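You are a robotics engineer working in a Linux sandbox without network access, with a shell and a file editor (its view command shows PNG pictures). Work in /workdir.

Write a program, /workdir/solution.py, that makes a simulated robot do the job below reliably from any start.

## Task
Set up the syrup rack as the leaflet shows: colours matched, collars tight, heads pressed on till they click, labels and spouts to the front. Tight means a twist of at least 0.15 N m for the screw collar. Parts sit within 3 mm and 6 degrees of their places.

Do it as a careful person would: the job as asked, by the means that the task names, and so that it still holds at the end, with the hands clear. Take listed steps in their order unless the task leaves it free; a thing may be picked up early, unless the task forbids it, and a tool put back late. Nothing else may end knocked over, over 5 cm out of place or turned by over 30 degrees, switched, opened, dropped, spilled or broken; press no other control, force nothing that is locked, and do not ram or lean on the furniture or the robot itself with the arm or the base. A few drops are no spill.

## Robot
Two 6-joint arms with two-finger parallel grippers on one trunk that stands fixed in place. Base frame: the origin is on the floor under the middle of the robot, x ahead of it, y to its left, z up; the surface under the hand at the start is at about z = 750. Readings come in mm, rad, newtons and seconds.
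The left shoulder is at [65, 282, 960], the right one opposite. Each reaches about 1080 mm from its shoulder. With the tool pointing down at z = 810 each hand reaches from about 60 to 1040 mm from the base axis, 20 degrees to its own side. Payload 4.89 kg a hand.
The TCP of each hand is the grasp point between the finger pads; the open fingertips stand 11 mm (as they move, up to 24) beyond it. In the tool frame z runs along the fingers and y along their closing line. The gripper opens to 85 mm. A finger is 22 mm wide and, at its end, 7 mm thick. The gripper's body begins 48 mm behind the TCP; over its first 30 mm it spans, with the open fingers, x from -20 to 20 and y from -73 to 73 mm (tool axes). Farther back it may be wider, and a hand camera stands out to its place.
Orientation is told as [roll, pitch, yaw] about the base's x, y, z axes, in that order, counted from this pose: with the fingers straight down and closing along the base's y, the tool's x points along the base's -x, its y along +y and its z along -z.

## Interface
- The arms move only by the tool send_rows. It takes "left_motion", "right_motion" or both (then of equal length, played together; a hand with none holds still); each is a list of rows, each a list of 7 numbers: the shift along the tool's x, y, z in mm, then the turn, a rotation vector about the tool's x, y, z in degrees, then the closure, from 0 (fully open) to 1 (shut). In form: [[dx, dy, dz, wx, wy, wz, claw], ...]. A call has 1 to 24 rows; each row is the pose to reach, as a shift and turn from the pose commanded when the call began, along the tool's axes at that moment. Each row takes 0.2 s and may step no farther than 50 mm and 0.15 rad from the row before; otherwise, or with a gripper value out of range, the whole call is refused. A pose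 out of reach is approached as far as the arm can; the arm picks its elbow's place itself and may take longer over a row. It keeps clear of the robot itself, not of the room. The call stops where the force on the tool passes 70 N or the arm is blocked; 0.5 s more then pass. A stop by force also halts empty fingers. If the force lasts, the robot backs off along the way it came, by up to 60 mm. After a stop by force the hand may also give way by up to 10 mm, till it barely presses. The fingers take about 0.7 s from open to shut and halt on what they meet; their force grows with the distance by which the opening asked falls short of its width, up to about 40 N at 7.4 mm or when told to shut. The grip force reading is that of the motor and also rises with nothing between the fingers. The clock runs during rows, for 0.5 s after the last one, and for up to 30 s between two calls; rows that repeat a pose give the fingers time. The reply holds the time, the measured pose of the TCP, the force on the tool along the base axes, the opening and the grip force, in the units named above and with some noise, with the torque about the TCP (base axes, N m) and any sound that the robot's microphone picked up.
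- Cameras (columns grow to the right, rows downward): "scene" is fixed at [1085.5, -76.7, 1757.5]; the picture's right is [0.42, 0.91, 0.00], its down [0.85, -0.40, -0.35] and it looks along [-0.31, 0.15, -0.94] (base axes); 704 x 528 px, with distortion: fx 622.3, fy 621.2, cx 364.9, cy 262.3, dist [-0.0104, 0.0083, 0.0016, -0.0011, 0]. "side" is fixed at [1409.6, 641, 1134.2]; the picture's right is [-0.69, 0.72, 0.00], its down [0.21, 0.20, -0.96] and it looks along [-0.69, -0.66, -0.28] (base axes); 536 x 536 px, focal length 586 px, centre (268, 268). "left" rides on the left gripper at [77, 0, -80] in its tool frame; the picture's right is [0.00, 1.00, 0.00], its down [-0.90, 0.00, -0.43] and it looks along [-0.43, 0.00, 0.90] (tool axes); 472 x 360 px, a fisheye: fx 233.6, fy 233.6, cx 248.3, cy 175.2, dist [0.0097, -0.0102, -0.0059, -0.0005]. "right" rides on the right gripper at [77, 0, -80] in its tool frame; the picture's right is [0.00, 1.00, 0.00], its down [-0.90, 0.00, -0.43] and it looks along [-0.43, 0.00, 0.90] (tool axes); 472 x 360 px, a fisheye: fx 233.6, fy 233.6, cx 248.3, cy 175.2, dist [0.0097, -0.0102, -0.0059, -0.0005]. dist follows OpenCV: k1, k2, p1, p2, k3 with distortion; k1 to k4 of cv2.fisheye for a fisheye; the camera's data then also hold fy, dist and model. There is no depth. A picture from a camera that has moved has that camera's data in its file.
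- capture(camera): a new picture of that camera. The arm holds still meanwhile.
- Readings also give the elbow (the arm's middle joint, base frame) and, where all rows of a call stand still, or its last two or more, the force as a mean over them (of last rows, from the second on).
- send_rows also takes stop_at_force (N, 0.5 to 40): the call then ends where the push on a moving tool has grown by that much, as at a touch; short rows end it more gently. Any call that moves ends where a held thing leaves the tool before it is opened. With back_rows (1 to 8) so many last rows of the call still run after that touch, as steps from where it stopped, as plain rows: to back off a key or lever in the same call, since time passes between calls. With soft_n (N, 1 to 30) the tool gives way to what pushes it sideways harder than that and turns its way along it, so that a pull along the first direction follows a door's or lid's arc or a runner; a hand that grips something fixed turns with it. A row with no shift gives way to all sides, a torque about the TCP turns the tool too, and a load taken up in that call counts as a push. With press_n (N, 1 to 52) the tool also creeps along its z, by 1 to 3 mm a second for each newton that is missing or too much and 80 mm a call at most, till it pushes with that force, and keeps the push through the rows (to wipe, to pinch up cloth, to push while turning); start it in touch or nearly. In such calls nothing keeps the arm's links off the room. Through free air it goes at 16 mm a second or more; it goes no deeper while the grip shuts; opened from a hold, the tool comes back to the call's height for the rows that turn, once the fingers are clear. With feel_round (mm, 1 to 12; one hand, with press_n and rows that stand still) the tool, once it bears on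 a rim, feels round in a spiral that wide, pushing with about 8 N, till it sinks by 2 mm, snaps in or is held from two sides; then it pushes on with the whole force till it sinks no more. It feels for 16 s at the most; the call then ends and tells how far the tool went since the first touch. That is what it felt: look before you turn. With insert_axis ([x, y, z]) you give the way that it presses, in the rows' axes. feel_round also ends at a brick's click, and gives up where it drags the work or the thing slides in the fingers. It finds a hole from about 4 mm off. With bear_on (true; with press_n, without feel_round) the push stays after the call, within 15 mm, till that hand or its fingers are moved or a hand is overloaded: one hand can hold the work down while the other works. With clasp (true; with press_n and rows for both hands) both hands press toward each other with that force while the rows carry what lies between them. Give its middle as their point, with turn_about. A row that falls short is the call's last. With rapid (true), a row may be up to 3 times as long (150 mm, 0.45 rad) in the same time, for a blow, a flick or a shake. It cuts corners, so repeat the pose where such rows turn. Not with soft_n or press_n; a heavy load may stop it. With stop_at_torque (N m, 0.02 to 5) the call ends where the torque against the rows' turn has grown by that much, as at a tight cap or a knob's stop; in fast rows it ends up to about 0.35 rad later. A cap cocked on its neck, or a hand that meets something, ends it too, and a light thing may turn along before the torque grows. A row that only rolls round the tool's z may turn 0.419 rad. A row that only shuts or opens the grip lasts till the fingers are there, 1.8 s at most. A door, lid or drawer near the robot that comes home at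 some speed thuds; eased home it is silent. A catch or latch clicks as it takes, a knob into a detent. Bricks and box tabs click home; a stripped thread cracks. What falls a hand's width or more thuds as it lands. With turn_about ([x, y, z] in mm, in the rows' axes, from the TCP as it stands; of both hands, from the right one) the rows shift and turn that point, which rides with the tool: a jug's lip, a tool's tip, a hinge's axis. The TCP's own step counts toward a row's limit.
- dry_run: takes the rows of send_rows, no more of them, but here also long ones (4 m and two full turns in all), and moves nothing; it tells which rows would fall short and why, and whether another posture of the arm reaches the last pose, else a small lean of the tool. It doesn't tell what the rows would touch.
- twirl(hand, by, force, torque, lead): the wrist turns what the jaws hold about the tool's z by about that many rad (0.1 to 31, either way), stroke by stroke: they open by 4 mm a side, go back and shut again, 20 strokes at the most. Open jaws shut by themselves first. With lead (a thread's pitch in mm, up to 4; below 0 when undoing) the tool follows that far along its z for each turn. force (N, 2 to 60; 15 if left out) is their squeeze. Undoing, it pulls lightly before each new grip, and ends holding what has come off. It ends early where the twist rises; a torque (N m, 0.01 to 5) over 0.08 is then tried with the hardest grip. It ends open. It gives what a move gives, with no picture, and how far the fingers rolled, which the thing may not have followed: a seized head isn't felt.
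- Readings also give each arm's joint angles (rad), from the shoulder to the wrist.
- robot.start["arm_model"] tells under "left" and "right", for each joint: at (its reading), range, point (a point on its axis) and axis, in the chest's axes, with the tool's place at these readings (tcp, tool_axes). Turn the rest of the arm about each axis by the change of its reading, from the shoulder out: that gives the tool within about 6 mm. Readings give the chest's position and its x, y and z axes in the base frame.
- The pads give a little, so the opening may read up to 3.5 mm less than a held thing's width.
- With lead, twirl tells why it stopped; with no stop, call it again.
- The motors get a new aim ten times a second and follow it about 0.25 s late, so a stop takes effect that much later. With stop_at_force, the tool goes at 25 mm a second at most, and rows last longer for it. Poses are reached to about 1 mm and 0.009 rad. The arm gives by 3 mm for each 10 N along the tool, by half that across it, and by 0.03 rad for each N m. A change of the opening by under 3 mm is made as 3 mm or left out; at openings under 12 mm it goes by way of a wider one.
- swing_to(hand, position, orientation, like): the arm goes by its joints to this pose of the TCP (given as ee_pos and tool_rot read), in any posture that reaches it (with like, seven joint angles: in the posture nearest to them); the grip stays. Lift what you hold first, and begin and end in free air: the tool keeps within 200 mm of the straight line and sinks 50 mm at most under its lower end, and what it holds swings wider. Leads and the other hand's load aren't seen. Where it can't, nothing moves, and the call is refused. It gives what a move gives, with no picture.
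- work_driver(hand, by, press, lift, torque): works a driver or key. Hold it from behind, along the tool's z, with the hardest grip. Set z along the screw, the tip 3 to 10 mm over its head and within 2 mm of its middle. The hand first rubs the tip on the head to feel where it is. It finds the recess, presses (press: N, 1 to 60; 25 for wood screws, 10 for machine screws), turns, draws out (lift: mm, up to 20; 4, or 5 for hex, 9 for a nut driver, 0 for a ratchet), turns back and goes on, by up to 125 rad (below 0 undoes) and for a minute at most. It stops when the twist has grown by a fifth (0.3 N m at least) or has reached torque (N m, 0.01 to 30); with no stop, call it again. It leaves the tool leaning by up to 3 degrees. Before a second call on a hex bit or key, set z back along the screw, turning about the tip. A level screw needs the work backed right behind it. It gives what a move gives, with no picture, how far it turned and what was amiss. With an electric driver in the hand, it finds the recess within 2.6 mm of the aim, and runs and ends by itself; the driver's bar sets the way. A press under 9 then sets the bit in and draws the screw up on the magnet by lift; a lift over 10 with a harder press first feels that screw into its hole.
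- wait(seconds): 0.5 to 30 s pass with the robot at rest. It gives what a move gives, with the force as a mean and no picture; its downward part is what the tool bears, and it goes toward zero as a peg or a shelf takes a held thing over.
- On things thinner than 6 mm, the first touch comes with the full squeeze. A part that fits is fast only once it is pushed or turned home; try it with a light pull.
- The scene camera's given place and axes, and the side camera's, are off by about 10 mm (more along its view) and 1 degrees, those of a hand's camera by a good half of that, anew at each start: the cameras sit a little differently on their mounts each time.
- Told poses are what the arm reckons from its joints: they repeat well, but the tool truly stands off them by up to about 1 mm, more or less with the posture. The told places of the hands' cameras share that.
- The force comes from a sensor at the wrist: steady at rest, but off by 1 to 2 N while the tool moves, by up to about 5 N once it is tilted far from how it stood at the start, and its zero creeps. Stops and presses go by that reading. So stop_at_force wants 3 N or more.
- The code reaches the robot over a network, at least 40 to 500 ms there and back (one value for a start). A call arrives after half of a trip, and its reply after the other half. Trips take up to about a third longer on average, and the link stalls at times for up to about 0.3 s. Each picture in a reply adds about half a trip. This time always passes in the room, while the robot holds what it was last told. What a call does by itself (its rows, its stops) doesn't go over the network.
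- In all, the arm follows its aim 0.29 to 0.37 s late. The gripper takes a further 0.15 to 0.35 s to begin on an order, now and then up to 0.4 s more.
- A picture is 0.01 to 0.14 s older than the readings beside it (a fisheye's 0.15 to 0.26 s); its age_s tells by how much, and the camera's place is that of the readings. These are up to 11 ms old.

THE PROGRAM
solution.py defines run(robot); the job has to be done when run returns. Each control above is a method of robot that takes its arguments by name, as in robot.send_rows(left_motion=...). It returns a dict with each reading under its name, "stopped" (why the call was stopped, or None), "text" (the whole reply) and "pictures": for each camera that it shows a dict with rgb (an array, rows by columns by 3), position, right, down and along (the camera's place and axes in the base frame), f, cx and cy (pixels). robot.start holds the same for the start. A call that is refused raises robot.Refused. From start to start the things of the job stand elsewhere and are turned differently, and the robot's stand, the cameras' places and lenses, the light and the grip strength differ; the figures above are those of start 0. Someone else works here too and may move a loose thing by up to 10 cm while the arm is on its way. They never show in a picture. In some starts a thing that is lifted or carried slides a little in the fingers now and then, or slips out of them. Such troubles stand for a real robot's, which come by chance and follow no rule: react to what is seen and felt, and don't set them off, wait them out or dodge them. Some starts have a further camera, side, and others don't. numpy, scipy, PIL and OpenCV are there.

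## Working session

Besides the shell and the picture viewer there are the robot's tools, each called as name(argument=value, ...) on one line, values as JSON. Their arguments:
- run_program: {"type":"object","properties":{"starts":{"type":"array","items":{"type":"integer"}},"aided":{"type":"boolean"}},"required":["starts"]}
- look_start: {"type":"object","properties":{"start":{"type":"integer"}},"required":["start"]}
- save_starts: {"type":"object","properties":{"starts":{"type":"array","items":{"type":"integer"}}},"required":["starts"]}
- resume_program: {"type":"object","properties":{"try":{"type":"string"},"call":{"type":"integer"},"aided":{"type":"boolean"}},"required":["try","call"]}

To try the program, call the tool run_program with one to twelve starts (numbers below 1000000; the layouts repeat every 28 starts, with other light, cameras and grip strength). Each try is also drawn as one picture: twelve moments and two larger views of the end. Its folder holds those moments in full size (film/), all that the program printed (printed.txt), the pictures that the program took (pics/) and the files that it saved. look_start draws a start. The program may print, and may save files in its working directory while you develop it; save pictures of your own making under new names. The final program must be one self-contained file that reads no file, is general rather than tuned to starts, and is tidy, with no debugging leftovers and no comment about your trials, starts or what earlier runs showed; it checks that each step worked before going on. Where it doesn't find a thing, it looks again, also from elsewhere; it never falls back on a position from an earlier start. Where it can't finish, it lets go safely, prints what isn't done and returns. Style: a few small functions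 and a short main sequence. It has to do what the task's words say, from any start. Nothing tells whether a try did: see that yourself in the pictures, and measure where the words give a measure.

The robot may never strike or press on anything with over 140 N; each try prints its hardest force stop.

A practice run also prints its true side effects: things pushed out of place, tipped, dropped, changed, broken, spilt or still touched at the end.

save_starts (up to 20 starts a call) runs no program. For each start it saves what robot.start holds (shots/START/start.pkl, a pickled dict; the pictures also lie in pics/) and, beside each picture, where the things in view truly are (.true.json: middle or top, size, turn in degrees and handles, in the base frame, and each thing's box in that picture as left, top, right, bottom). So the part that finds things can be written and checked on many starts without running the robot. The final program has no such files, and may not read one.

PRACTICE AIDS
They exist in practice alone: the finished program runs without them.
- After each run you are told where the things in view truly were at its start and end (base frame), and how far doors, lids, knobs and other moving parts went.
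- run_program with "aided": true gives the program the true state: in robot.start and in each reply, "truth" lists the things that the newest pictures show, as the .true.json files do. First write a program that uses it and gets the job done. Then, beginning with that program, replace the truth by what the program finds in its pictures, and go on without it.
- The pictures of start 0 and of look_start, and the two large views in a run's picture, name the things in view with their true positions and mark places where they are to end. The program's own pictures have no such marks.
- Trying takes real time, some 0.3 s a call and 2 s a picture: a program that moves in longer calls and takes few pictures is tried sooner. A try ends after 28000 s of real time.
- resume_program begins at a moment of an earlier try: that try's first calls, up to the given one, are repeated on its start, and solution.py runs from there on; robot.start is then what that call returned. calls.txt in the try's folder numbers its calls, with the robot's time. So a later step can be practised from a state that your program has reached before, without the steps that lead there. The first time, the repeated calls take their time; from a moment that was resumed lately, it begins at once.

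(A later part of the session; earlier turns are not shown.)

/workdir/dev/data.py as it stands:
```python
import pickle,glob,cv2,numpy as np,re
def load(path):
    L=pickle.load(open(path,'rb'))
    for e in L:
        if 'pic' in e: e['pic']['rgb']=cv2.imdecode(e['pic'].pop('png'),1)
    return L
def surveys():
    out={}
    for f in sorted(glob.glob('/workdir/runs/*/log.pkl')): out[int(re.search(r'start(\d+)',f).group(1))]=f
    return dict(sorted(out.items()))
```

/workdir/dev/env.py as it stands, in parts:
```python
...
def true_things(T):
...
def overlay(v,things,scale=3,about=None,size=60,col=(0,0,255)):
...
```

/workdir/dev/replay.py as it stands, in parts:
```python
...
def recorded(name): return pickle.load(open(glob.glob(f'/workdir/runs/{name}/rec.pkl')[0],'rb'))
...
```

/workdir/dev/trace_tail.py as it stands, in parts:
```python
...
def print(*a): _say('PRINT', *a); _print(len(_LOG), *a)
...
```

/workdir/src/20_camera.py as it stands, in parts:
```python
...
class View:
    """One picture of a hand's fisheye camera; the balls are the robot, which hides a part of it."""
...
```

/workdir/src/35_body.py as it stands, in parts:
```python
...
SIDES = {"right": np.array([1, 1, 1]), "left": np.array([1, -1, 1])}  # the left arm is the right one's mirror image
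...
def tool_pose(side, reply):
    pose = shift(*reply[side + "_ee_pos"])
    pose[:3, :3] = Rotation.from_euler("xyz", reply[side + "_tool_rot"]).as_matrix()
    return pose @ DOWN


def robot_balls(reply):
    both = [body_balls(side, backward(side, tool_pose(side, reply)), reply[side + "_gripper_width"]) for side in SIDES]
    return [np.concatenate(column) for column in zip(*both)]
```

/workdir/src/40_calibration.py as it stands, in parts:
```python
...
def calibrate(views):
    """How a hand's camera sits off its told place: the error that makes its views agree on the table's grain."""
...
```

```bash
cd /workdir && cat dev/trace_tail.py dev/traced.txt dev/replay.py dev/build.py dev/env.py; ls runs | tail -5
```

```text
# ================= development only: record and trace
import pickle as _pk, time as _time, traceback as _tb, functools as _ft, os as _os
_LOG, _TR, _ST = [], [], {'depth': 0, 'truth': []}
np.set_printoptions(precision=2, suppress=True, linewidth=200)
def _say(*a): _TR.append('%3d ' % len(_LOG) + ' ' * _ST['depth'] + ' '.join(str(x) for x in a))
def _p(P): return 'None' if P is None else '(%.1f %.1f %.1f h%.1f t%.1f)' % (*P[:3, 3], heading_of(P), tilt_of(P))
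_NAMES = {'cream': 'vanilla', 'orange': 'caramel', 'green': 'mint'}
def _true(th):
    n = {'flask': _NAMES.get(th.colour, '') + ' flask', 'pump': th.colour + ' pump', 'head': th.colour + ' pump head', 'collar': 'screw collar', 'rack': 'syrup rack'}.get(th.kind)
    c = [t for t in _ST['truth'] if t['name'] == n]
    if not c or th.pose is None: return ''
    mine = apply(th.pose, np.array([{'pump': (0, 0, -48), 'head': (0, -14, 0)}.get(th.kind, (0, 0, 0))], float))[0]
    t = min(c, key=lambda t: length(mine - t['centre']))
    return 'err%s true h%s t%s' % ((mine - t['centre']).round(1), t.get('yaw'), t.get('tilt'))
def _s(x):
    if isinstance(x, Thing): return str(x)
    if isinstance(x, Hand): return x.side
    if isinstance(x, np.ndarray) and x.shape == (4, 4): return _p(x)
    if isinstance(x, (float, np.floating)): return '%.2f' % x
    if isinstance(x, (str, int, bool, np.bool_)): return str(x)
    if isinstance(x, tuple): return ' '.join(_s(y) for y in x)
    return ''
def _wrap(f, quiet=False):
    @_ft.wraps(f)
    def g(*a, **k):
        if not quiet: _say(f.__name__, _s(a)); _ST['depth'] += 1
        t0 = _time.process_time(); r = None
        try:
            r = f(*a, **k); return r
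        finally:
            if not quiet: _ST['depth'] -= 1
            ths = [x for x in a if isinstance(x, Thing)] or [x.load for x in a if isinstance(x, Hand) and x.load]
            h = [x for x in a if isinstance(x, Hand)]
            if quiet or _s(r): _say(f.__name__, _s(a) if quiet else '', '->', _s(r), *([_p(ths[0].pose), 'r%.2f' % ths[0].rating, '' if ths[0].faces_known else 'FACES?', _true(ths[0])] if ths and quiet else []),
                               *(['hold', six_of(h[0].hold @ DOWN) * [1, 1, 1, 57.3, 57.3, 57.3]] if 'hold' in f.__name__ and h and h[0].hold is not None else []))
    return g
for _n in _LOUD.split():
    if _n in globals(): globals()[_n] = _wrap(globals()[_n])
for _n in _QUIET.split():
    if '.' in _n:
        _c, _m = _n.split('.')
        if hasattr(globals()[_c], _m): setattr(globals()[_c], _m, _wrap(getattr(globals()[_c], _m), True))
    elif _n in globals(): globals()[_n] = _wrap(globals()[_n], True)
_print = print
def print(*a): _say('PRINT', *a); _print(len(_LOG), *a)
class _Rec:
    def __init__(s, r):
        s._r, s.Refused = r, r.Refused; s.start = {k: v for k, v in r.start.items() if k != 'truth'}
        _ST['start'] = {k: v for k, v in s.start.items() if k != 'pictures'}
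    def __getattr__(s, n):
        def f(**k):
            r = getattr(s._r, n)(**k); e = {a: b for a, b in r.items() if a != 'pictures'}
            if r.get('pictures'): e['pictures'] = {c: {**p, 'rgb': cv2.imencode('.png', p['rgb'])[1]} for c, p in r['pictures'].items()}
            _LOG.append((n, k, e))
            if n == 'capture': _ST['truth'] = r.get('truth') or []
            extra = {a: b for a, b in r.items() if b is not None and not a.startswith(('left_', 'right_', 'chest', 'truth', 'pictures', 'text', 'time_s', 'left joints', 'right joints'))}
            opt = {a: b for a, b in k.items() if 'motion' not in a and a != 'camera'}
            if n != 'capture' and (extra or (opt and list(opt) != ['stop_at_force'])):
                sd = k.get('hand') or ('left' if 'left_motion' in k else 'right')
                _say('*', n, opt, r[sd + '_ee_pos'], 'F', r[sd + '_wrist_force'], 'T', r[sd + '_wrist_torque'], 'w', r[sd + '_gripper_width'], str(extra).replace("the force on the tool changed by as much as was asked; the commanded pose now lies on the row's", 'FORCE')[:260])
            return {a: b for a, b in r.items() if a != 'truth'}
        return f
_run = run
def run(robot):
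    t0 = _time.time()
    try: _run(_Rec(robot))
    except Exception: _say(_tb.format_exc()); _print(_tb.format_exc()[-600:])
    finally:
        _say('real %.0f s, cpu %.0f s' % (_time.time() - t0, _time.process_time()))
        open('trace.txt', 'w').write('\n'.join(_TR) + '\n')
        if not hasattr(robot, 'replaying'): _pk.dump((_ST['start'], _LOG), open('rec.pkl', 'wb'))
right_flask stand_aside set_up_rack seat_flask insert_pump screw_collar press_head
Scene.find Scene.find_front confirm check_hold lower plan take
# replay.py RUN : runs the built solution.py against a recorded try; writes /tmp/replay/trace.txt
import sys,pickle,cv2,os,glob
class End(BaseException): pass
def recorded(name): return pickle.load(open(glob.glob(f'/workdir/runs/{name}/rec.pkl')[0],'rb'))
class Replay:
    replaying=True; Refused=KeyError
    def __init__(s,name,upto=1e9): s.start,s.log=recorded(name); s.k=0; s.upto=upto
    def __getattr__(s,n):
        def f(**k):
            if s.k>=min(len(s.log),s.upto) or s.log[s.k][0]!=n: raise End(s.k)
            r=dict(s.log[s.k][2]); s.k+=1
            if 'pictures' in r: r['pictures']={c:{**p,'rgb':cv2.imdecode(p['rgb'],1)} for c,p in r['pictures'].items()}
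            return r
        return f
def replay(name,upto=1e9):
    G={}; exec(compile(open('/workdir/solution.py').read(),'/workdir/solution.py','exec'),G); os.makedirs('/tmp/replay',exist_ok=True); os.chdir('/tmp/replay')
    C=G['Cell']; i=C.__init__
    def init(s,r): i(s,r); G['cell']=s
    C.__init__=init
    try: G['run'](Replay(name,upto))
    except End as e: print('log ends at',e)
    os.chdir('/workdir'); return G
if __name__=='__main__': replay(sys.argv[1])
import glob,sys
src=''.join(open(f).read() for f in sorted(glob.glob('/workdir/src/*.py')))
if 'final' not in sys.argv:
    src+='\n_LOUD="%s"\n_QUIET="%s"\n'%tuple(open('/workdir/dev/traced.txt').read().strip().split('\n'))+open('/workdir/dev/trace_tail.py').read()
open('/workdir/solution.py','w').write(src); compile(src,'solution.py','exec'); print(src.count('\n'),'lines')
import sys,time,glob,os,pickle,types; sys.path.insert(0,'/workdir/dev')
for _f in sorted(glob.glob('/workdir/src/*.py')): exec(compile(open(_f).read(),_f,'exec'))
from data import *; from mont import *
np.set_printoptions(precision=2,suppress=True,linewidth=200)
def views_of(s):
    L=load(surveys()[s]); f=f'/workdir/cache/cal{s}.pkl'; T={}
    for e in L:
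        for t in e['truth']: T.setdefault((t['name'],tuple(t['centre'])),t)
    L=L[1:]
    if not os.path.exists(f):
        pickle.dump({c:calibrate([View(e['pic'],robot_balls(e['read']),np.zeros(6)) for e in L if e['tag']=='survey' and e['cam']==c]) for c in SIDES},open(f,'wb'))
    E=pickle.load(open(f,'rb')); V=[]
    for e in L:
        v=View(e['pic'],robot_balls(e['read']),E[e['cam']]); v.tag=e['tag']; v.read=e['read']; v.camera=e['cam']; V.append(v)
    return V,list(T.values())
FL={'vanilla':'cream','caramel':'orange','mint':'green'}
def true_things(T):
    out=[]
    for t in T:
        n=t['name']; P=shift(*t['centre'])@turn(Z,t.get('yaw',0)); w=n.split()
        if n=='syrup rack': th=Thing('rack','dark',P)
        elif w[-1]=='flask': th=Thing('flask',FL[w[0]],P)
        elif w[-1]=='pump': th=Thing('pump',w[0],P@shift(z=48))
        elif w[-1]=='head': th=Thing('head',w[0],P@shift(y=14))
        elif w[-1]=='collar': th=Thing('collar','dark',P)
        elif n.startswith('wide'): th=Thing('board','pale',shift(*t['centre'][:2],756)@turn(Z,t['yaw']-90))
        elif n=='leaflet': th=Thing('leaflet','pale',shift(*t['centre'][:2],750)@turn(Z,t['yaw']-90)@shift(96.5-74,0,132.6))
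        else: continue
        th.t=t; out.append(th)
    return out
def overlay(v,things,scale=3,about=None,size=60,col=(0,0,255)):
    im=cv2.resize(v.rgb[...,::-1],None,fx=scale,fy=scale,interpolation=cv2.INTER_CUBIC)
    for th in things:
        _,_,p,m,l=th.shape.outline(th.pose[None],v.eye); ok=~np.any([o.hides(p,v.eye) for o in things],0)
        for u in (v.project(p[ok])+.5)*scale-.5: cv2.circle(im,tuple(np.round(u*16).astype(int)),14,col,-1,cv2.LINE_AA,4)
    if about is not None:
        c=((v.project(np.array([about],float))[0]+.5)*scale).astype(int); r=size*scale
        im=cv2.copyMakeBorder(im,2*r,2*r,2*r,2*r,cv2.BORDER_CONSTANT); c=np.clip(c,-r,np.array(im.shape[1::-1])-3*r)+2*r
        im=im[c[1]-r:c[1]+r,c[0]-r:c[0]+r]
    return im
012_start21
012_start22
012_start23
012_start25
012_start27
```

```bash
cd /workdir && python3 dev/build.py
```

```text
1275 lines
```

run_program(starts=[5], aided=true)

```text
start 5: the program ran to its end; ended at 302 s after 108 calls; force stops 0; side effects: syrup pump vanilla is still touched; picture: runs/013_start5/film.png
truly, at the start (base frame, mm): syrup rack middle [710.0, -82.0, 768.0], turned -134.0 degrees; vanilla flask middle [848.0, -245.0, 825.0], turned 168.0 degrees; cream pump middle [645.0, 210.0, 840.0], turned 90.0 degrees; caramel flask middle [629.0, -342.0, 825.0], turned -99.0 degrees; orange pump middle [645.0, 282.0, 840.0], turned 90.0 degrees; mint flask middle [728.0, -276.0, 825.0], turned -17.0 degrees; green pump middle [645.0, 138.0, 840.0], turned 90.0 degrees; screw collar middle [815.0, 138.0, 766.0], turned 90.0 degrees; cream pump head middle [744.0, 282.0, 768.0], turned 90.0 degrees; screw collar middle [832.0, 209.0, 766.0], turned 12.0 degrees; orange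 pump head middle [744.0, 138.0, 768.0], turned 90.0 degrees; screw collar middle [815.0, 282.0, 766.0], turned 90.0 degrees; green pump head middle [718.0, 221.0, 768.0], turned 52.0 degrees; leaflet middle [455.0, -72.0, 883.0], turned 88.0 degrees; wide draining board middle [730.0, 210.0, 814.0], turned 90.0 degrees; coffee cup middle [389.0, 236.0, 784.0], turned -176.0 degrees
truly, at the end (base frame, mm): syrup rack middle [710.0, -82.0, 768.0], turned -134.0 degrees; vanilla flask middle [759.0, -31.0, 827.0], turned -134.0 degrees; cream pump middle [762.0, -33.0, 976.0], turned -45.0 degrees; caramel flask middle [711.0, -82.0, 827.0], turned -135.0 degrees; orange pump middle [645.0, 282.0, 840.0], turned 90.0 degrees; mint flask middle [661.0, -134.0, 827.0], turned -134.0 degrees; green pump middle [644.0, 138.0, 840.0], turned 90.0 degrees; screw collar middle [814.0, 138.0, 766.0], turned 90.0 degrees; cream pump head middle [743.0, 282.0, 768.0], turned 90.0 degrees; screw collar middle [831.0, 209.0, 766.0], turned 12.0 degrees; orange pump head middle [743.0, 138.0, 768.0], turned 90.0 degrees; screw collar middle [815.0, 282.0, 766.0], turned 90.0 degrees; green pump head middle [717.0, 222.0, 768.0], turned 52.0 degrees; wide draining board middle [729.0, 210.0, 814.0], turned 90.0 degrees; leaflet middle [455.0, -72.0, 883.0], turned 88.0 degrees; wooden tray middle [381.0, -471.0, 757.0], turned 93.0 degrees
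108 the cream pump did not go into its flask
108 Not done: the cream pump did not go into its flask
```

```bash
cd /workdir && cat runs/013_start5/trace.txt | cut -c1-330
```

```text
 33 find  leaflet  ->  (476.9 -71.4 881.4 h-1.9 t0.0) r0.87  
 33 find  board  ->  (730.9 211.7 756.0 h-0.1 t0.0) r0.79  
 33 find_front  rack  ->  (710.5 -81.1 767.5 h-134.0 t0.0) r0.88  err[ 0.5  0.9 -0.5] true h-134.0 t0
 33 find  rack  ->  (710.5 -81.1 767.5 h-134.0 t0.0) r0.88  err[ 0.5  0.9 -0.5] true h-134.0 t0
 33 find_front  green flask  ->  (728.0 -275.1 825.0 h-15.9 t0.0) r0.70  err[-0.   0.9 -0. ] true h-17.0 t0
 33 find  green flask  ->  (728.0 -275.1 825.0 h-15.9 t0.0) r0.70  err[-0.   0.9 -0. ] true h-17.0 t0
 33 find_front  orange flask  ->  (628.9 -341.0 825.0 h-97.9 t0.0) r0.65  err[-0.1  1.   0. ] true h-99.0 t0
 33 find  orange flask  ->  (628.9 -341.0 825.0 h-97.9 t0.0) r0.65  err[-0.1  1.   0. ] true h-99.0 t0
 33 find_front  cream flask  ->  (848.1 -244.4 825.0 h167.8 t0.0) r0.75  err[ 0.1  0.6 -0. ] true h168.0 t0
 33 find  cream flask  ->  (848.1 -244.4 825.0 h167.8 t0.0) r0.75  err[ 0.1  0.6 -0. ] true h168.0 t0
 40 find  green pump  ->  (645.7 139.7 888.0 h1.7 t0.0) r0.67  err[0.7 1.7 0. ] true h90.0 t0
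 40 find  orange pump  ->  (645.8 283.8 888.0 h4.2 t0.0) r0.54  err[0.8 1.8 0. ] true h90.0 t0
 40 find  cream pump  ->  (645.9 211.8 888.0 h-1.0 t0.0) r0.66  err[0.9 1.8 0. ] true h90.0 t0
 40 find  collar  ->  (815.5 139.6 766.0 h-1.1 t0.0) r0.96  err[0.5 1.6 0. ] true h90.0 t0
 40 find  collar  ->  (815.7 283.3 766.0 h4.6 t0.0) r0.95  err[0.7 1.3 0. ] true h90.0 t0
 40 find  collar  ->  (832.6 210.4 766.0 h2.5 t0.0) r0.94  err[0.6 1.4 0. ] true h12.0 t0
 40 find  green head  ->  (707.5 231.8 768.5 h52.5 t0.0) r0.54  err[0.7 2.2 0.5] true h52.0 t0
 40 find  orange head  ->  (730.5 139.9 768.5 h90.0 t0.0) r0.64  err[0.5 1.9 0.5] true h90.0 t0
 40 find  cream head  ->  (730.3 283.5 768.5 h91.1 t0.0) r0.63  err[0.3 1.7 0.5] true h90.0 t0
 40 right_flask  cream
 40 right_flask  -> True
 40 right_flask  orange
 40 right_flask  -> True
 40 right_flask  green
 40 right_flask  -> True
 40 set_up_rack 
 40 set_up_rack  -> True
 40 seat_flask  cream
 40  plan  cream flask   -> right (0.0 0.0 32.0 h-90.0 t180.0) (759.1 -30.8 826.5 h-134.0 t0.0) (848.1 -244.4 825.0 h167.8 t0.0) r0.75  err[ 0.1  0.6 -0. ] true h168.0 t0
 45  confirm right  cream flask ->  (848.1 -245.1 825.0 h167.6 t0.0) r0.75  err[ 0.1 -0.1 -0. ] true h168.0 t0
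 51  take right cream flask (0.0 0.0 32.0 h-90.0 t180.0) ->  (848.3 -245.0 870.0 h167.6 t0.0) r0.75  err[ 0.3  0.  45. ] true h168.0 t0
 54  check_hold right  ->  (759.4 -30.0 936.5 h-134.0 t0.7) r0.75  err[0.4 1.  0.5] true h-134.0 t0 hold [ 0.18  0.91 31.75 -0.48 -0.51 89.84]
 54  confirm right  rack  ->  (710.6 -81.4 767.5 h-133.9 t0.0) r0.88  err[ 0.6  0.6 -0.5] true h-134.0 t0
 57  lower right (759.1 -31.0 826.5 h-133.9 t0.0) 36 10 -> 0.95 (759.9 -30.6 827.5 h-134.0 t0.3) r0.75  err[   0.9    0.4 -108.5] true h-134.0 t0
 60  confirm right  cream flask ->  (759.0 -29.4 826.5 h-134.5 t0.0) r0.75  err[ 0.   1.6 -0.5] true h-134.0 t0
 60 seat_flask  -> True
 60 seat_flask  orange
 60  plan  orange flask   -> right (0.0 0.0 32.0 h180.0 t180.0) (710.6 -81.4 826.5 h-133.9 t0.0) (628.9 -341.0 825.0 h-97.9 t0.0) r0.65  err[-0.1  1.   0. ] true h-99.0 t0
 62  confirm right  orange flask ->  (629.4 -341.7 825.0 h-98.1 t0.0) r0.65  err[ 0.4  0.3 -0. ] true h-99.0 t0
 67  take right orange flask (0.0 0.0 32.0 h180.0 t180.0) ->  (630.0 -341.3 869.5 h-98.1 t0.1) r0.65  err[ 1.   0.7 44.5] true h-99.0 t0
 69  check_hold right  ->  (708.3 -82.6 936.4 h-133.4 t0.3) r0.65  err[-0.7 -0.6 -0.6] true h-134.0 t0 hold [-1.97  0.35 32.16  0.23  0.37 -0.1 ]
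 69  confirm right  rack  ->  (710.6 -82.5 767.5 h-134.2 t0.0) r0.88  err[ 0.6 -0.5 -0.5] true h-134.0 t0
 72  * send_rows {'stop_at_force': 10} [711.5, -80.8, 859.2] F [-1.0, -0.7, 0.5] T [0.03, -0.02, 0.01] w 49.9 {'stopped': "stopped in row 16 (right hand): FORCE line, as far along as the tool got", 'stopped in row 16 (right hand)': "FORCE line, as far along as the tool got"}
 72  lower right (710.6 -82.5 826.5 h-134.2 t0.0) 36 10 -> 0.56 (710.3 -82.7 827.1 h-134.4 t0.1) r0.65  err[   1.3   -0.7 -109.9] true h-134.0 t0
 75  confirm right  orange flask ->  (710.8 -81.9 826.5 h-135.4 t0.0) r0.65  err[-0.2  0.1 -0.5] true h-135.0 t0
 75 seat_flask  -> True
 75 seat_flask  green
 75  plan  green flask   -> right (0.0 0.0 32.0 h180.0 t180.0) (661.9 -132.7 826.5 h-134.2 t0.0) (728.0 -275.1 825.0 h-15.9 t0.0) r0.70  err[-0.   0.9 -0. ] true h-17.0 t0
 78  confirm right  green flask ->  (727.5 -274.9 825.0 h-18.7 t0.0) r0.70  err[-0.5  1.1 -0. ] true h-17.0 t0
 83  take right green flask (0.0 0.0 32.0 h180.0 t180.0) ->  (727.3 -275.0 869.7 h-18.7 t0.0) r0.70  err[-0.7  1.  44.7] true h-17.0 t0
 86  check_hold right  ->  (661.5 -133.1 936.6 h-134.2 t0.5) r0.70  err[-0.5 -0.1 -0.4] true h-132.0 t0 hold [-1.2   0.08 32.29  0.03 -0.21  0.  ]
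 86  confirm right  rack  ->  (710.6 -82.4 767.5 h-134.2 t0.0) r0.88  err[ 0.6 -0.4 -0.5] true h-134.0 t0
 89  * send_rows {'stop_at_force': 10} [662.1, -132.1, 859.3] F [-0.5, -0.6, 0.7] T [0.03, 0.01, 0.0] w 50.3 {'stopped': "stopped in row 16 (right hand): FORCE line, as far along as the tool got", 'stopped in row 16 (right hand)': "FORCE line, as far along as the tool got"}
 89  lower right (661.8 -132.5 826.5 h-134.2 t0.0) 36 10 -> 0.50 (661.7 -133.1 827.0 h-134.3 t0.5) r0.70  err[  -0.3   -0.1 -110. ] true h-132.0 t0
 92  confirm right  green flask ->  (660.7 -133.6 826.5 h-134.0 t0.0) r0.70  err[-0.3  0.4 -0.5] true h-134.0 t0
 92 seat_flask  -> True
 92 insert_pump  cream
 92  plan  cream pump   -> left (-0.0 -0.0 19.0 h-90.0 t180.0) (759.3 -30.7 905.5 h-134.2 t0.0) (645.9 211.8 888.0 h-1.0 t0.0) r0.66  err[0.9 1.8 0. ] true h90.0 t0
 96  confirm left  cream pump ->  (644.4 211.7 888.0 h1.1 t0.0) r0.66  err[-0.6  1.7  0. ] true h90.0 t0
102  take left cream pump (-0.0 -0.0 19.0 h-90.0 t180.0) ->  (643.9 211.8 1022.3 h1.1 t0.1) r0.66  err[ -1.1   1.8 134.3] true h90.0 t0
105  check_hold left  ->  (759.9 -28.0 1039.9 h-134.1 t5.0) r0.66  err[-2.   5.   0.1] true h-45.0 t0 hold [ 1.69  1.95 19.2   3.84  3.49 89.82]
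105  confirm left  cream flask  ->  (760.1 -28.6 826.5 h-133.8 t0.0) r0.75  err[ 1.1  2.4 -0.5] true h-134.0 t0
108  * send_rows {'stop_at_force': 6} [759.1, -30.0, 1043.2] F [-0.2, 0.7, 0.4] T [-0.11, 0.01, -0.01] w 16.0 {'stopped': "stopped in row 3 (left hand): FORCE line, as far along as the tool got", 'stopped in row 3 (left hand)': "FORCE line, as far along as the tool got"}
108  lower left (760.1 -28.6 905.5 h-134.2 t0.0) 124 6 -> 118.44 (760.5 -28.4 1023.9 h-134.1 t0.3) r0.66  err[  1.7   1.8 -16.1] true h-45.0 t0
108 PRINT the cream pump did not go into its flask
108 PRINT Not done: the cream pump did not go into its flask
108 real 258 s, cpu 41 s
```

View /workdir/runs/013_start5/film.png

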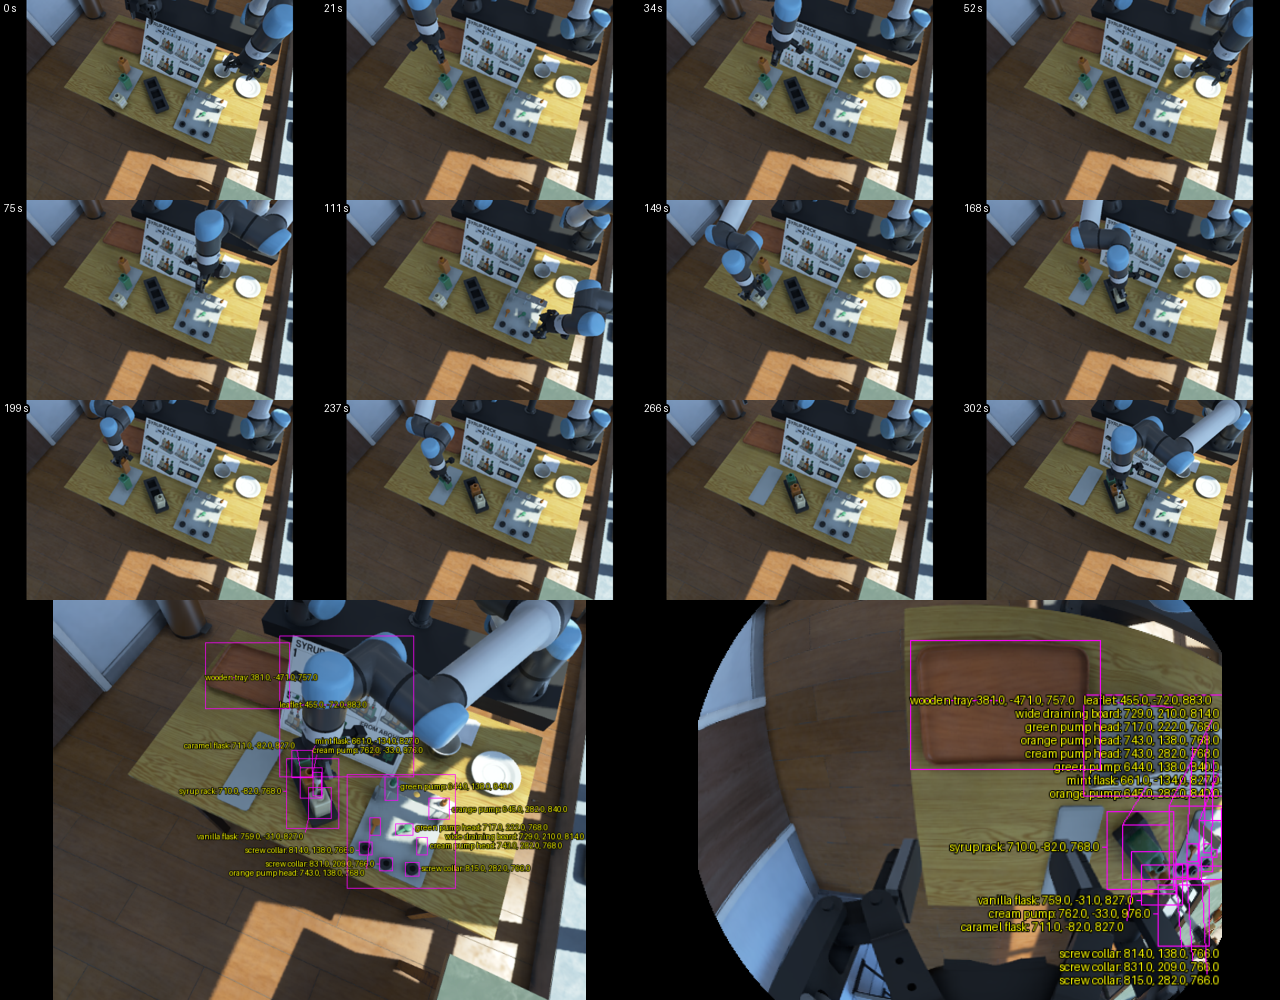

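```bash
cd /workdir && cat > dev/rp.py <<'EOF'
# helpers for looking into a recorded try
exec(open('/workdir/dev/env.py').read())
import replay as RP
def rec(name):
    start,log=RP.recorded(name); return start,log
def view_at(log,k,err=np.zeros(6)):
    """k = call number (1-based) of a capture"""
    n,a,r=log[k-1]; assert n=='capture',n
    j=k-2
    while 'left_ee_pos' not in log[j][2]: j-=1
    p=r['pictures'][a['camera']]; p={**p,'rgb':cv2.imdecode(p['rgb'],1)}
    v=View(p,robot_balls(log[j][2]),err); v.read=log[j][2]; v.camera=a['camera']; v.truth=r.get('truth'); v.tool=tool_pose(a['camera'],v.read); return v
def cal(name,log):
    f=f'/workdir/cache/cal_{name}.pkl'
    if not os.path.exists(f):
        E={}
        for s in SIDES:
            ks=[k+1 for k,e in enumerate(log) if e[0]=='capture' and e[1]['camera']==s][:6]
            E[s]=calibrate([view_at(log,k) for k in ks])
        pickle.dump(E,open(f,'wb'))
    return pickle.load(open(f,'rb'))
def cview(name,k):
    s,log=rec(name); E=cal(name,log); return view_at(log,k,E[log[k-1][1]['camera']])
EOF
python3 - <<'EOF'
exec(open('/workdir/dev/rp.py').read())
v=cview('013_start5',105)
T=true_things(v.truth); print([(str(t),t.t['centre'],t.t.get('tilt')) for t in T])
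a=cv2.resize(v.rgb[...,::-1],None,fx=2,fy=2,interpolation=cv2.INTER_CUBIC)
p=[t for t in T if t.kind=='pump' and t.colour=='cream'][0]
b=overlay(v,T,6,p.place-[0,0,60],60)
cv2.imwrite('view/a.png',np.hstack([a,b]))
EOF
```

```text
Traceback (most recent call last):
  File "<stdin>", line 2, in <module>
  File "<string>", line 23, in cview
  File "<string>", line 5, in rec
  File "/workdir/dev/replay.py", line 4, in recorded
    def recorded(name): return pickle.load(open(glob.glob(f'/workdir/runs/{name}/rec.pkl')[0],'rb'))
                                                ~~~~~~~~~~~~~~~~~~~~~~~~~~~~~~~~~~~~~~~~~~^^^
IndexError: list index out of range
```

View /workdir/view/a.png

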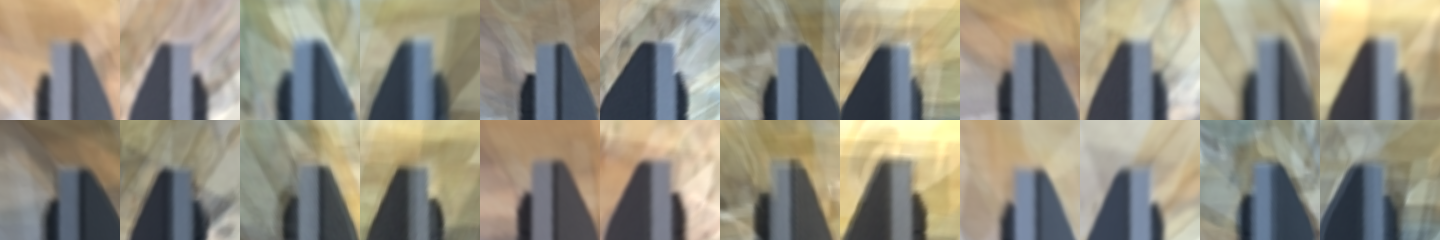

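```bash
cd /workdir && ls -la runs/013_start5 runs/013_start5/pics | head -60; cat runs/013_start5/printed.txt; ls -la runs/012_start27; cat dev/survey_tail.py | tail -12; df -h /workdir
```

```text
runs/013_start5:
total 1544
drwxr-xr-x  4 agent agent    4096 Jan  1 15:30 .
drwxr-xr-x 37 agent agent    4096 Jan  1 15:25 ..
-rw-r--r--  1 agent agent    2180 Jan  1  1970 calls.txt
drwxr-xr-x  2 agent agent    4096 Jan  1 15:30 film
-rw-r--r--  1 agent agent 1480262 Jan  1  1970 film.png
drwxr-xr-x  2 agent agent    4096 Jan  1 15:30 pics
-rw-r--r--  1 agent agent     100 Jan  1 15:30 printed.txt
-rw-r--r--  1 agent agent   63151 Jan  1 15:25 solution.py
-rw-r--r--  1 agent agent    6699 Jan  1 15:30 trace.txt

runs/013_start5/pics:
total 7900
drwxr-xr-x 2 agent agent   4096 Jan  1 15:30 .
drwxr-xr-x 4 agent agent   4096 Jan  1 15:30 ..
-rw-r--r-- 1 agent agent    269 Jan  1  1970 000_left.json
-rw-r--r-- 1 agent agent 230408 Jan  1  1970 000_left.png
-rw-r--r-- 1 agent agent    270 Jan  1  1970 000_right.json
-rw-r--r-- 1 agent agent 263716 Jan  1  1970 000_right.png
-rw-r--r-- 1 agent agent    276 Jan  1  1970 000_scene.json
-rw-r--r-- 1 agent agent 536954 Jan  1  1970 000_scene.png
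-rw-r--r-- 1 agent agent    196 Jan  1  1970 000_side.json
-rw-r--r-- 1 agent agent 415922 Jan  1  1970 000_side.png
-rw-r--r-- 1 agent agent    274 Jan  1  1970 006_right.json
-rw-r--r-- 1 agent agent 259633 Jan  1  1970 006_right.png
-rw-r--r-- 1 agent agent    276 Jan  1  1970 009_right.json
-rw-r--r-- 1 agent agent 263588 Jan  1  1970 009_right.png
-rw-r--r-- 1 agent agent    278 Jan  1  1970 011_right.json
-rw-r--r-- 1 agent agent 267958 Jan  1  1970 011_right.png
-rw-r--r-- 1 agent agent    270 Jan  1  1970 016_right.json
-rw-r--r-- 1 agent agent 259106 Jan  1  1970 016_right.png
-rw-r--r-- 1 agent agent    275 Jan  1  1970 019_right.json
-rw-r--r-- 1 agent agent 257642 Jan  1  1970 019_right.png
-rw-r--r-- 1 agent agent    271 Jan  1  1970 023_right.json
-rw-r--r-- 1 agent agent 273450 Jan  1  1970 023_right.png
-rw-r--r-- 1 agent agent    271 Jan  1  1970 029_left.json
-rw-r--r-- 1 agent agent 231294 Jan  1  1970 029_left.png
-rw-r--r-- 1 agent agent    274 Jan  1  1970 031_left.json
-rw-r--r-- 1 agent agent 222651 Jan  1  1970 031_left.png
-rw-r--r-- 1 agent agent    279 Jan  1  1970 034_left.json
-rw-r--r-- 1 agent agent 238054 Jan  1  1970 034_left.png
-rw-r--r-- 1 agent agent    269 Jan  1  1970 038_left.json
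-rw-r--r-- 1 agent agent 226809 Jan  1  1970 038_left.png
-rw-r--r-- 1 agent agent    274 Jan  1  1970 041_left.json
-rw-r--r-- 1 agent agent 238217 Jan  1  1970 041_left.png
-rw-r--r-- 1 agent agent    273 Jan  1  1970 045_left.json
-rw-r--r-- 1 agent agent 228370 Jan  1  1970 045_left.png
-rw-r--r-- 1 agent agent    273 Jan  1  1970 048_left.json
-rw-r--r-- 1 agent agent 225449 Jan  1  1970 048_left.png
-rw-r--r-- 1 agent agent    272 Jan  1  1970 050_left.json
-rw-r--r-- 1 agent agent 226602 Jan  1  1970 050_left.png
-rw-r--r-- 1 agent agent    273 Jan  1  1970 054_left.json
-rw-r--r-- 1 agent agent 232997 Jan  1  1970 054_left.png
-rw-r--r-- 1 agent agent    278 Jan  1  1970 061_right.json
-rw-r--r-- 1 agent agent 249637 Jan  1  1970 061_right.png
-rw-r--r-- 1 agent agent    274 Jan  1  1970 072_right.json
-rw-r--r-- 1 agent agent 259049 Jan  1  1970 072_right.png
-rw-r--r-- 1 agent agent    273 Jan  1  1970 079_right.json
-rw-r--r-- 1 agent agent 254596 Jan  1  1970 079_right.png
108 the cream pump did not go into its flask
108 Not done: the cream pump did not go into its flask
total 6820
drwxr-xr-x  4 agent agent    4096 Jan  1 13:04 .
drwxr-xr-x 37 agent agent    4096 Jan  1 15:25 ..
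-rw-r--r--  1 agent agent    1403 Jan  1  1970 calls.txt
drwxr-xr-x  2 agent agent    4096 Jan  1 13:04 film
-rw-r--r--  1 agent agent 1500580 Jan  1  1970 film.png
-rw-r--r--  1 agent agent 5451732 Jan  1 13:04 log.pkl
drwxr-xr-x  2 agent agent    4096 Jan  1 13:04 pics
-rw-r--r--  1 agent agent       0 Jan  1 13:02 printed.txt
-rw-r--r--  1 agent agent    6081 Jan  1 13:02 solution.py
                if c[0]<640: az,lean=(90,25) if c[1]>-330 else (-60,25)
                else: az,lean=(10,35) if far else (20,15)
                P=view_pose(c,az,lean,300 if c[0]>640 else 340)
                go_pose(A,shift(z=1090-P[2,3])@P if c[0]<700 else A and P); go_pose(A,P); cap(robot,A,s,n)
                A.go([A.p[0]-20,A.p[1],1080])
        else:
            c=np.array(T['cream pump']['centre'])
            for tgt,lean,d,tag in ((c+[0,0,50],10,200,'pumps'),(c+[125,0,-70],15,270,'board'),(c+[130,0,-70],10,190,'board')):
                go_pose(A,view_pose(tgt,0,lean,d)); cap(robot,A,s,tag)
            A.go([A.p[0]-60,A.p[1],1000]); A.go([A.p[0]-40,A.p[1],1090])
        go_pose(A,shift(450,-450*m,1120)@turn(Y,180))
    pickle.dump(LOG,open('log.pkl','wb'))
Filesystem      Size  Used Avail Use% Mounted on
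/dev/vda        252G  2.1G   80G   3% /
```

```bash
cd /workdir && sed -i "s/if not hasattr(robot, 'replaying'):/if type(robot).__name__ != 'Replay':/" dev/trace_tail.py && ls runs/013_start5/pics | tail -4 && cat runs/013_start5/calls.txt | tail -14 && python3 - <<'EOF'
import cv2,glob
f=sorted(glob.glob('/workdir/runs/013_start5/pics/*.png'))
a=[cv2.resize(cv2.imread(x),None,fx=2,fy=2,interpolation=cv2.INTER_CUBIC) for x in f[-2:]]
import numpy as np
cv2.imwrite('/workdir/view/a.png',np.hstack(a))
EOF
```

```text
122_left.json
122_left.png
133_left.json
133_left.png
95 273.3 s send_rows
96 273.6 s capture
97 275.5 s send_rows
98 279.4 s send_rows
99 281.1 s send_rows
100 282.8 s send_rows
101 285.1 s send_rows
102 288.6 s send_rows
103 293.5 s send_rows
104 296.2 s send_rows
105 296.5 s capture
106 298.6 s send_rows
107 300.3 s send_rows
108 301.9 s send_rows
```

View /workdir/view/a.png

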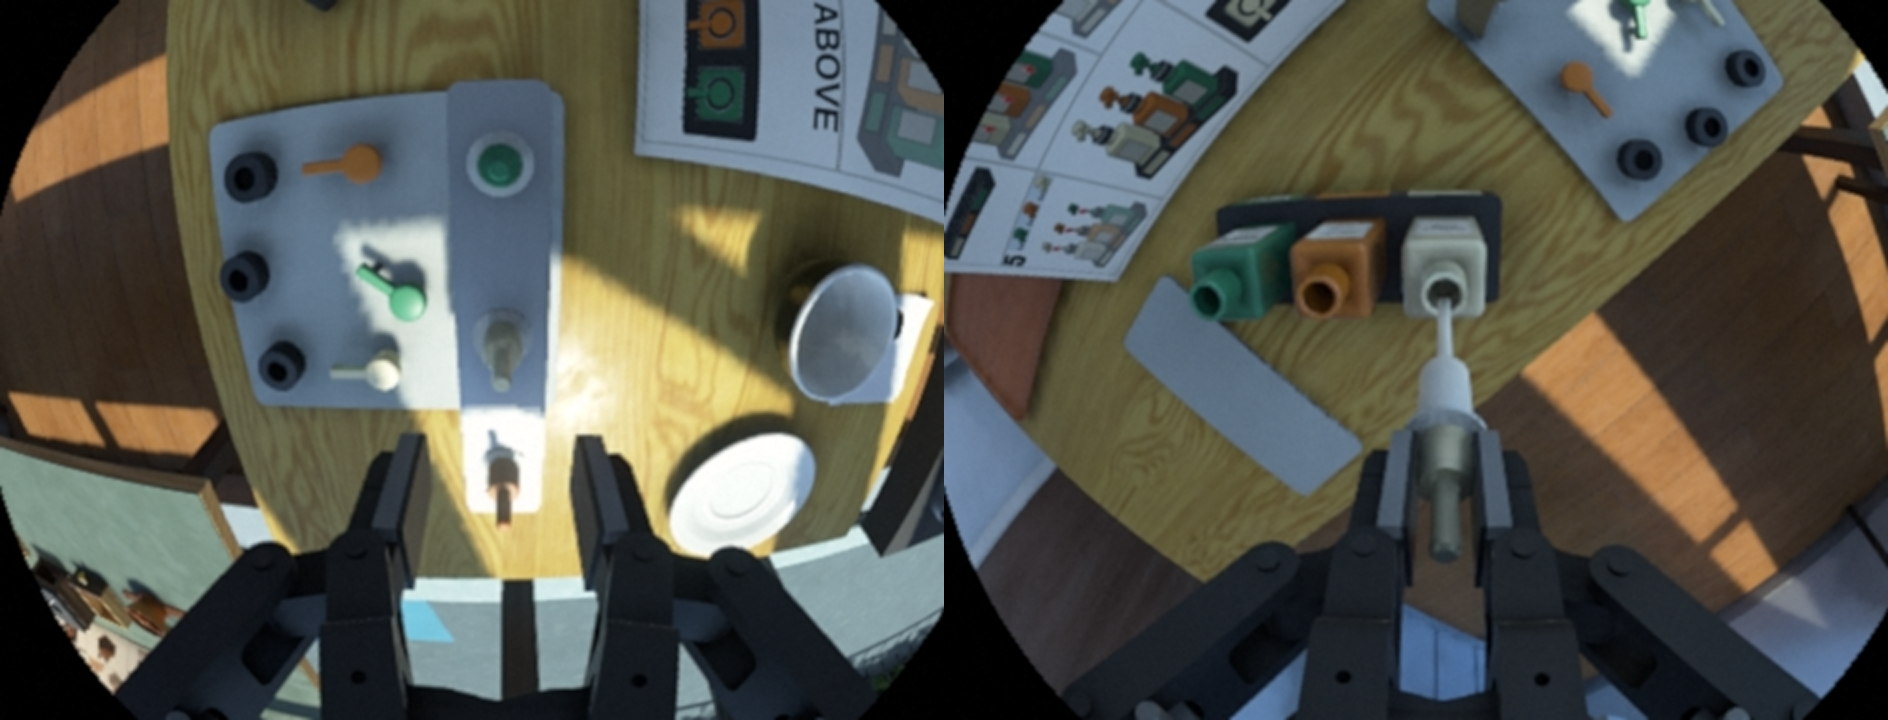

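```bash
cd /workdir && ls -l --time-style=full-iso runs/012_*/solution.py runs/012_*/log.pkl | awk '{print $7,$9}' | sort; tail -qn1 runs/012_*/calls.txt; cat runs/013_start5/calls.txt | awk '{printf "%s:%s%s ", $1,$2,substr($4,1,1)}'
```

```text
13:02:42.478073079 runs/012_start23/solution.py
13:02:42.787666530 runs/012_start25/solution.py
13:02:42.989463164 runs/012_start27/solution.py
13:02:43.151702830 runs/012_start20/solution.py
13:02:59.472066824 runs/012_start21/solution.py
13:02:59.856814659 runs/012_start19/solution.py
13:03:00.428930888 runs/012_start15/solution.py
13:03:00.753387030 runs/012_start22/solution.py
13:03:16.717431308 runs/012_start13/solution.py
13:03:17.400458857 runs/012_start16/solution.py
13:03:18.550883730 runs/012_start12/solution.py
13:04:02.224941507 runs/012_start25/log.pkl
13:04:02.384941514 runs/012_start23/log.pkl
13:04:16.932942127 runs/012_start20/log.pkl
13:04:17.344942145 runs/012_start27/log.pkl
13:04:18.168942180 runs/012_start19/log.pkl
13:04:18.328942186 runs/012_start15/log.pkl
13:04:27.304942565 runs/012_start21/log.pkl
13:04:29.160942643 runs/012_start22/log.pkl
13:04:35.100942894 runs/012_start16/log.pkl
13:04:45.156943318 runs/012_start12/log.pkl
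13:04:46.712943384 runs/012_start13/log.pkl
77 116.6 s send_rows
77 122.7 s send_rows
77 96.8 s send_rows
77 99.8 s send_rows
77 99.8 s send_rows
77 127.7 s send_rows
77 115.7 s send_rows
77 119.1 s send_rows
77 103.7 s send_rows
77 102.1 s send_rows
77 125.7 s send_rows
1:2.0s 2:4.2s 3:8.2s 4:11.1s 5:11.4c 6:16.0s 7:16.3c 8:20.8s 9:21.1c 10:26.2s 11:28.7s 12:29.0c 13:33.8s 14:34.1c 15:39.1s 16:40.2s 17:40.5c 18:47.0s 19:48.5s 20:52.1s 21:52.5c 22:57.1s 23:57.4c 24:61.9s 25:62.2c 26:67.2s 27:69.7s 28:70.0c 29:74.8s 30:75.1c 31:80.2s 32:81.3s 33:81.6c 34:111.1s 35:111.4c 36:116.2s 37:116.6c 38:121.6s 39:123.2s 40:123.4c 41:141.2s 42:142.3s 43:147.2s 44:148.7s 45:149.0c 46:151.0s 47:154.9s 48:156.6s 49:158.3s 50:160.7s 51:162.9s 52:167.9s 53:169.0s 54:169.2c 55:171.9s 56:173.6s 57:177.9s 58:180.9s 59:183.6s 60:183.9c 61:188.4s 62:188.8c 63:190.7s 64:194.8s 65:196.5s 66:198.8s 67:201.1s 68:206.0s 69:206.3c 70:209.0s 71:210.7s 72:214.6s 73:216.8s 74:219.3s 75:219.6c 76:224.7s 77:226.6s 78:226.9c 79:228.8s 80:232.7s 81:234.4s 82:236.7s 83:239.0s 84:243.9s 85:246.8s 86:247.1c 87:249.8s 88:251.6s 89:255.6s 90:257.7s 91:260.4s 92:260.7c 93:266.0s 94:268.3s 95:273.3s 96:273.6c 97:275.5s 98:279.4s 99:281.1s 100:282.8s 101:285.1s 102:288.6s 103:293.5s 104:296.2s 105:296.5c 106:298.6s 107:300.3s 108:301.9s 
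```

```bash
cd /workdir && python3 - <<'EOF'
exec(open('/workdir/dev/env.py').read())
L=load(surveys()[14])
for t in L[0]['truth']: print(t)
print(L[1]['read'].keys())
EOF
```

```text
{'name': 'syrup rack', 'centre': [719.0, 36.0, 768.0], 'size': [230.0, 86.0, 36.0], 'yaw': -9.0, 'tilt': 0, 'foot_top_z': [750.0, 786.0]}
{'name': 'vanilla flask', 'centre': [709.0, -56.0, 788.0], 'size': [50.0, 50.0, 138.0], 'yaw': -96.0, 'tilt': 77, 'foot_top_z': [749.0, 828.0]}
{'name': 'cream pump', 'centre': [645.0, 310.0, 840.0], 'size': [26.0, 26.0, 160.0], 'yaw': 90.0, 'tilt': 0, 'foot_top_z': [760.0, 920.0]}
{'name': 'caramel flask', 'centre': [532.0, -178.0, 818.0], 'size': [50.0, 50.0, 138.0], 'yaw': 176.0, 'tilt': 37, 'foot_top_z': [748.0, 888.0]}
{'name': 'orange pump', 'centre': [645.0, 382.0, 840.0], 'size': [26.0, 26.0, 160.0], 'yaw': 90.0, 'tilt': 0, 'foot_top_z': [760.0, 920.0]}
{'name': 'mint flask', 'centre': [673.0, -329.0, 775.0], 'size': [50.0, 50.0, 138.0], 'yaw': 69.0, 'tilt': 90, 'foot_top_z': [750.0, 800.0]}
{'name': 'green pump', 'centre': [645.0, 238.0, 840.0], 'size': [26.0, 26.0, 160.0], 'yaw': 90.0, 'tilt': 0, 'foot_top_z': [760.0, 920.0]}
{'name': 'screw collar', 'centre': [815.0, 238.0, 766.0], 'size': [35.0, 35.0, 20.0], 'yaw': 90.0, 'tilt': 0, 'foot_top_z': [756.0, 776.0]}
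{'name': 'cream pump head', 'centre': [744.0, 382.0, 768.0], 'size': [25.0, 53.0, 25.0], 'yaw': 90.0, 'tilt': 0, 'foot_top_z': [756.0, 781.0]}
{'name': 'screw collar', 'centre': [815.0, 310.0, 766.0], 'size': [35.0, 35.0, 20.0], 'yaw': 90.0, 'tilt': 0, 'foot_top_z': [756.0, 776.0]}
{'name': 'orange pump head', 'centre': [744.0, 238.0, 768.0], 'size': [25.0, 53.0, 25.0], 'yaw': 90.0, 'tilt': 0, 'foot_top_z': [756.0, 781.0]}
{'name': 'screw collar', 'centre': [830.0, 391.0, 766.0], 'size': [35.0, 35.0, 20.0], 'yaw': 108.0, 'tilt': 0, 'foot_top_z': [756.0, 776.0]}
{'name': 'green pump head', 'centre': [744.0, 310.0, 768.0], 'size': [25.0, 53.0, 25.0], 'yaw': 90.0, 'tilt': 0, 'foot_top_z': [756.0, 781.0]}
{'name': 'coffee cup', 'centre': [415.0, 340.0, 784.0], 'size': [133.0, 104.0, 69.0], 'yaw': -180.0, 'tilt': 0, 'foot_top_z': [750.0, 819.0]}
{'name': 'saucer', 'centre': [492.0, 511.0, 761.0], 'size': [155.0, 155.0, 23.0], 'yaw': -75.0, 'tilt': 0, 'foot_top_z': [750.0, 773.0]}
{'name': 'wooden tray', 'centre': [431.0, -380.0, 757.0], 'size': [306.0, 222.0, 15.0], 'yaw': 91.0, 'tilt': 0, 'foot_top_z': [750.0, 765.0]}
dict_keys(['stopped', 'time_s', 'left_ee_pos', 'left_tool_rot', 'left_wrist_force', 'left_mean force', 'left_wrist_torque', 'left_gripper_width', 'left_grasp_force', 'left_joint angles', 'left_elbow', 'right_ee_pos', 'right_tool_rot', 'right_wrist_force', 'right_mean force', 'right_wrist_torque', 'right_gripper_width', 'right_grasp_force', 'right_joint angles', 'right_elbow', 'chest position', 'chest axes'])
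```

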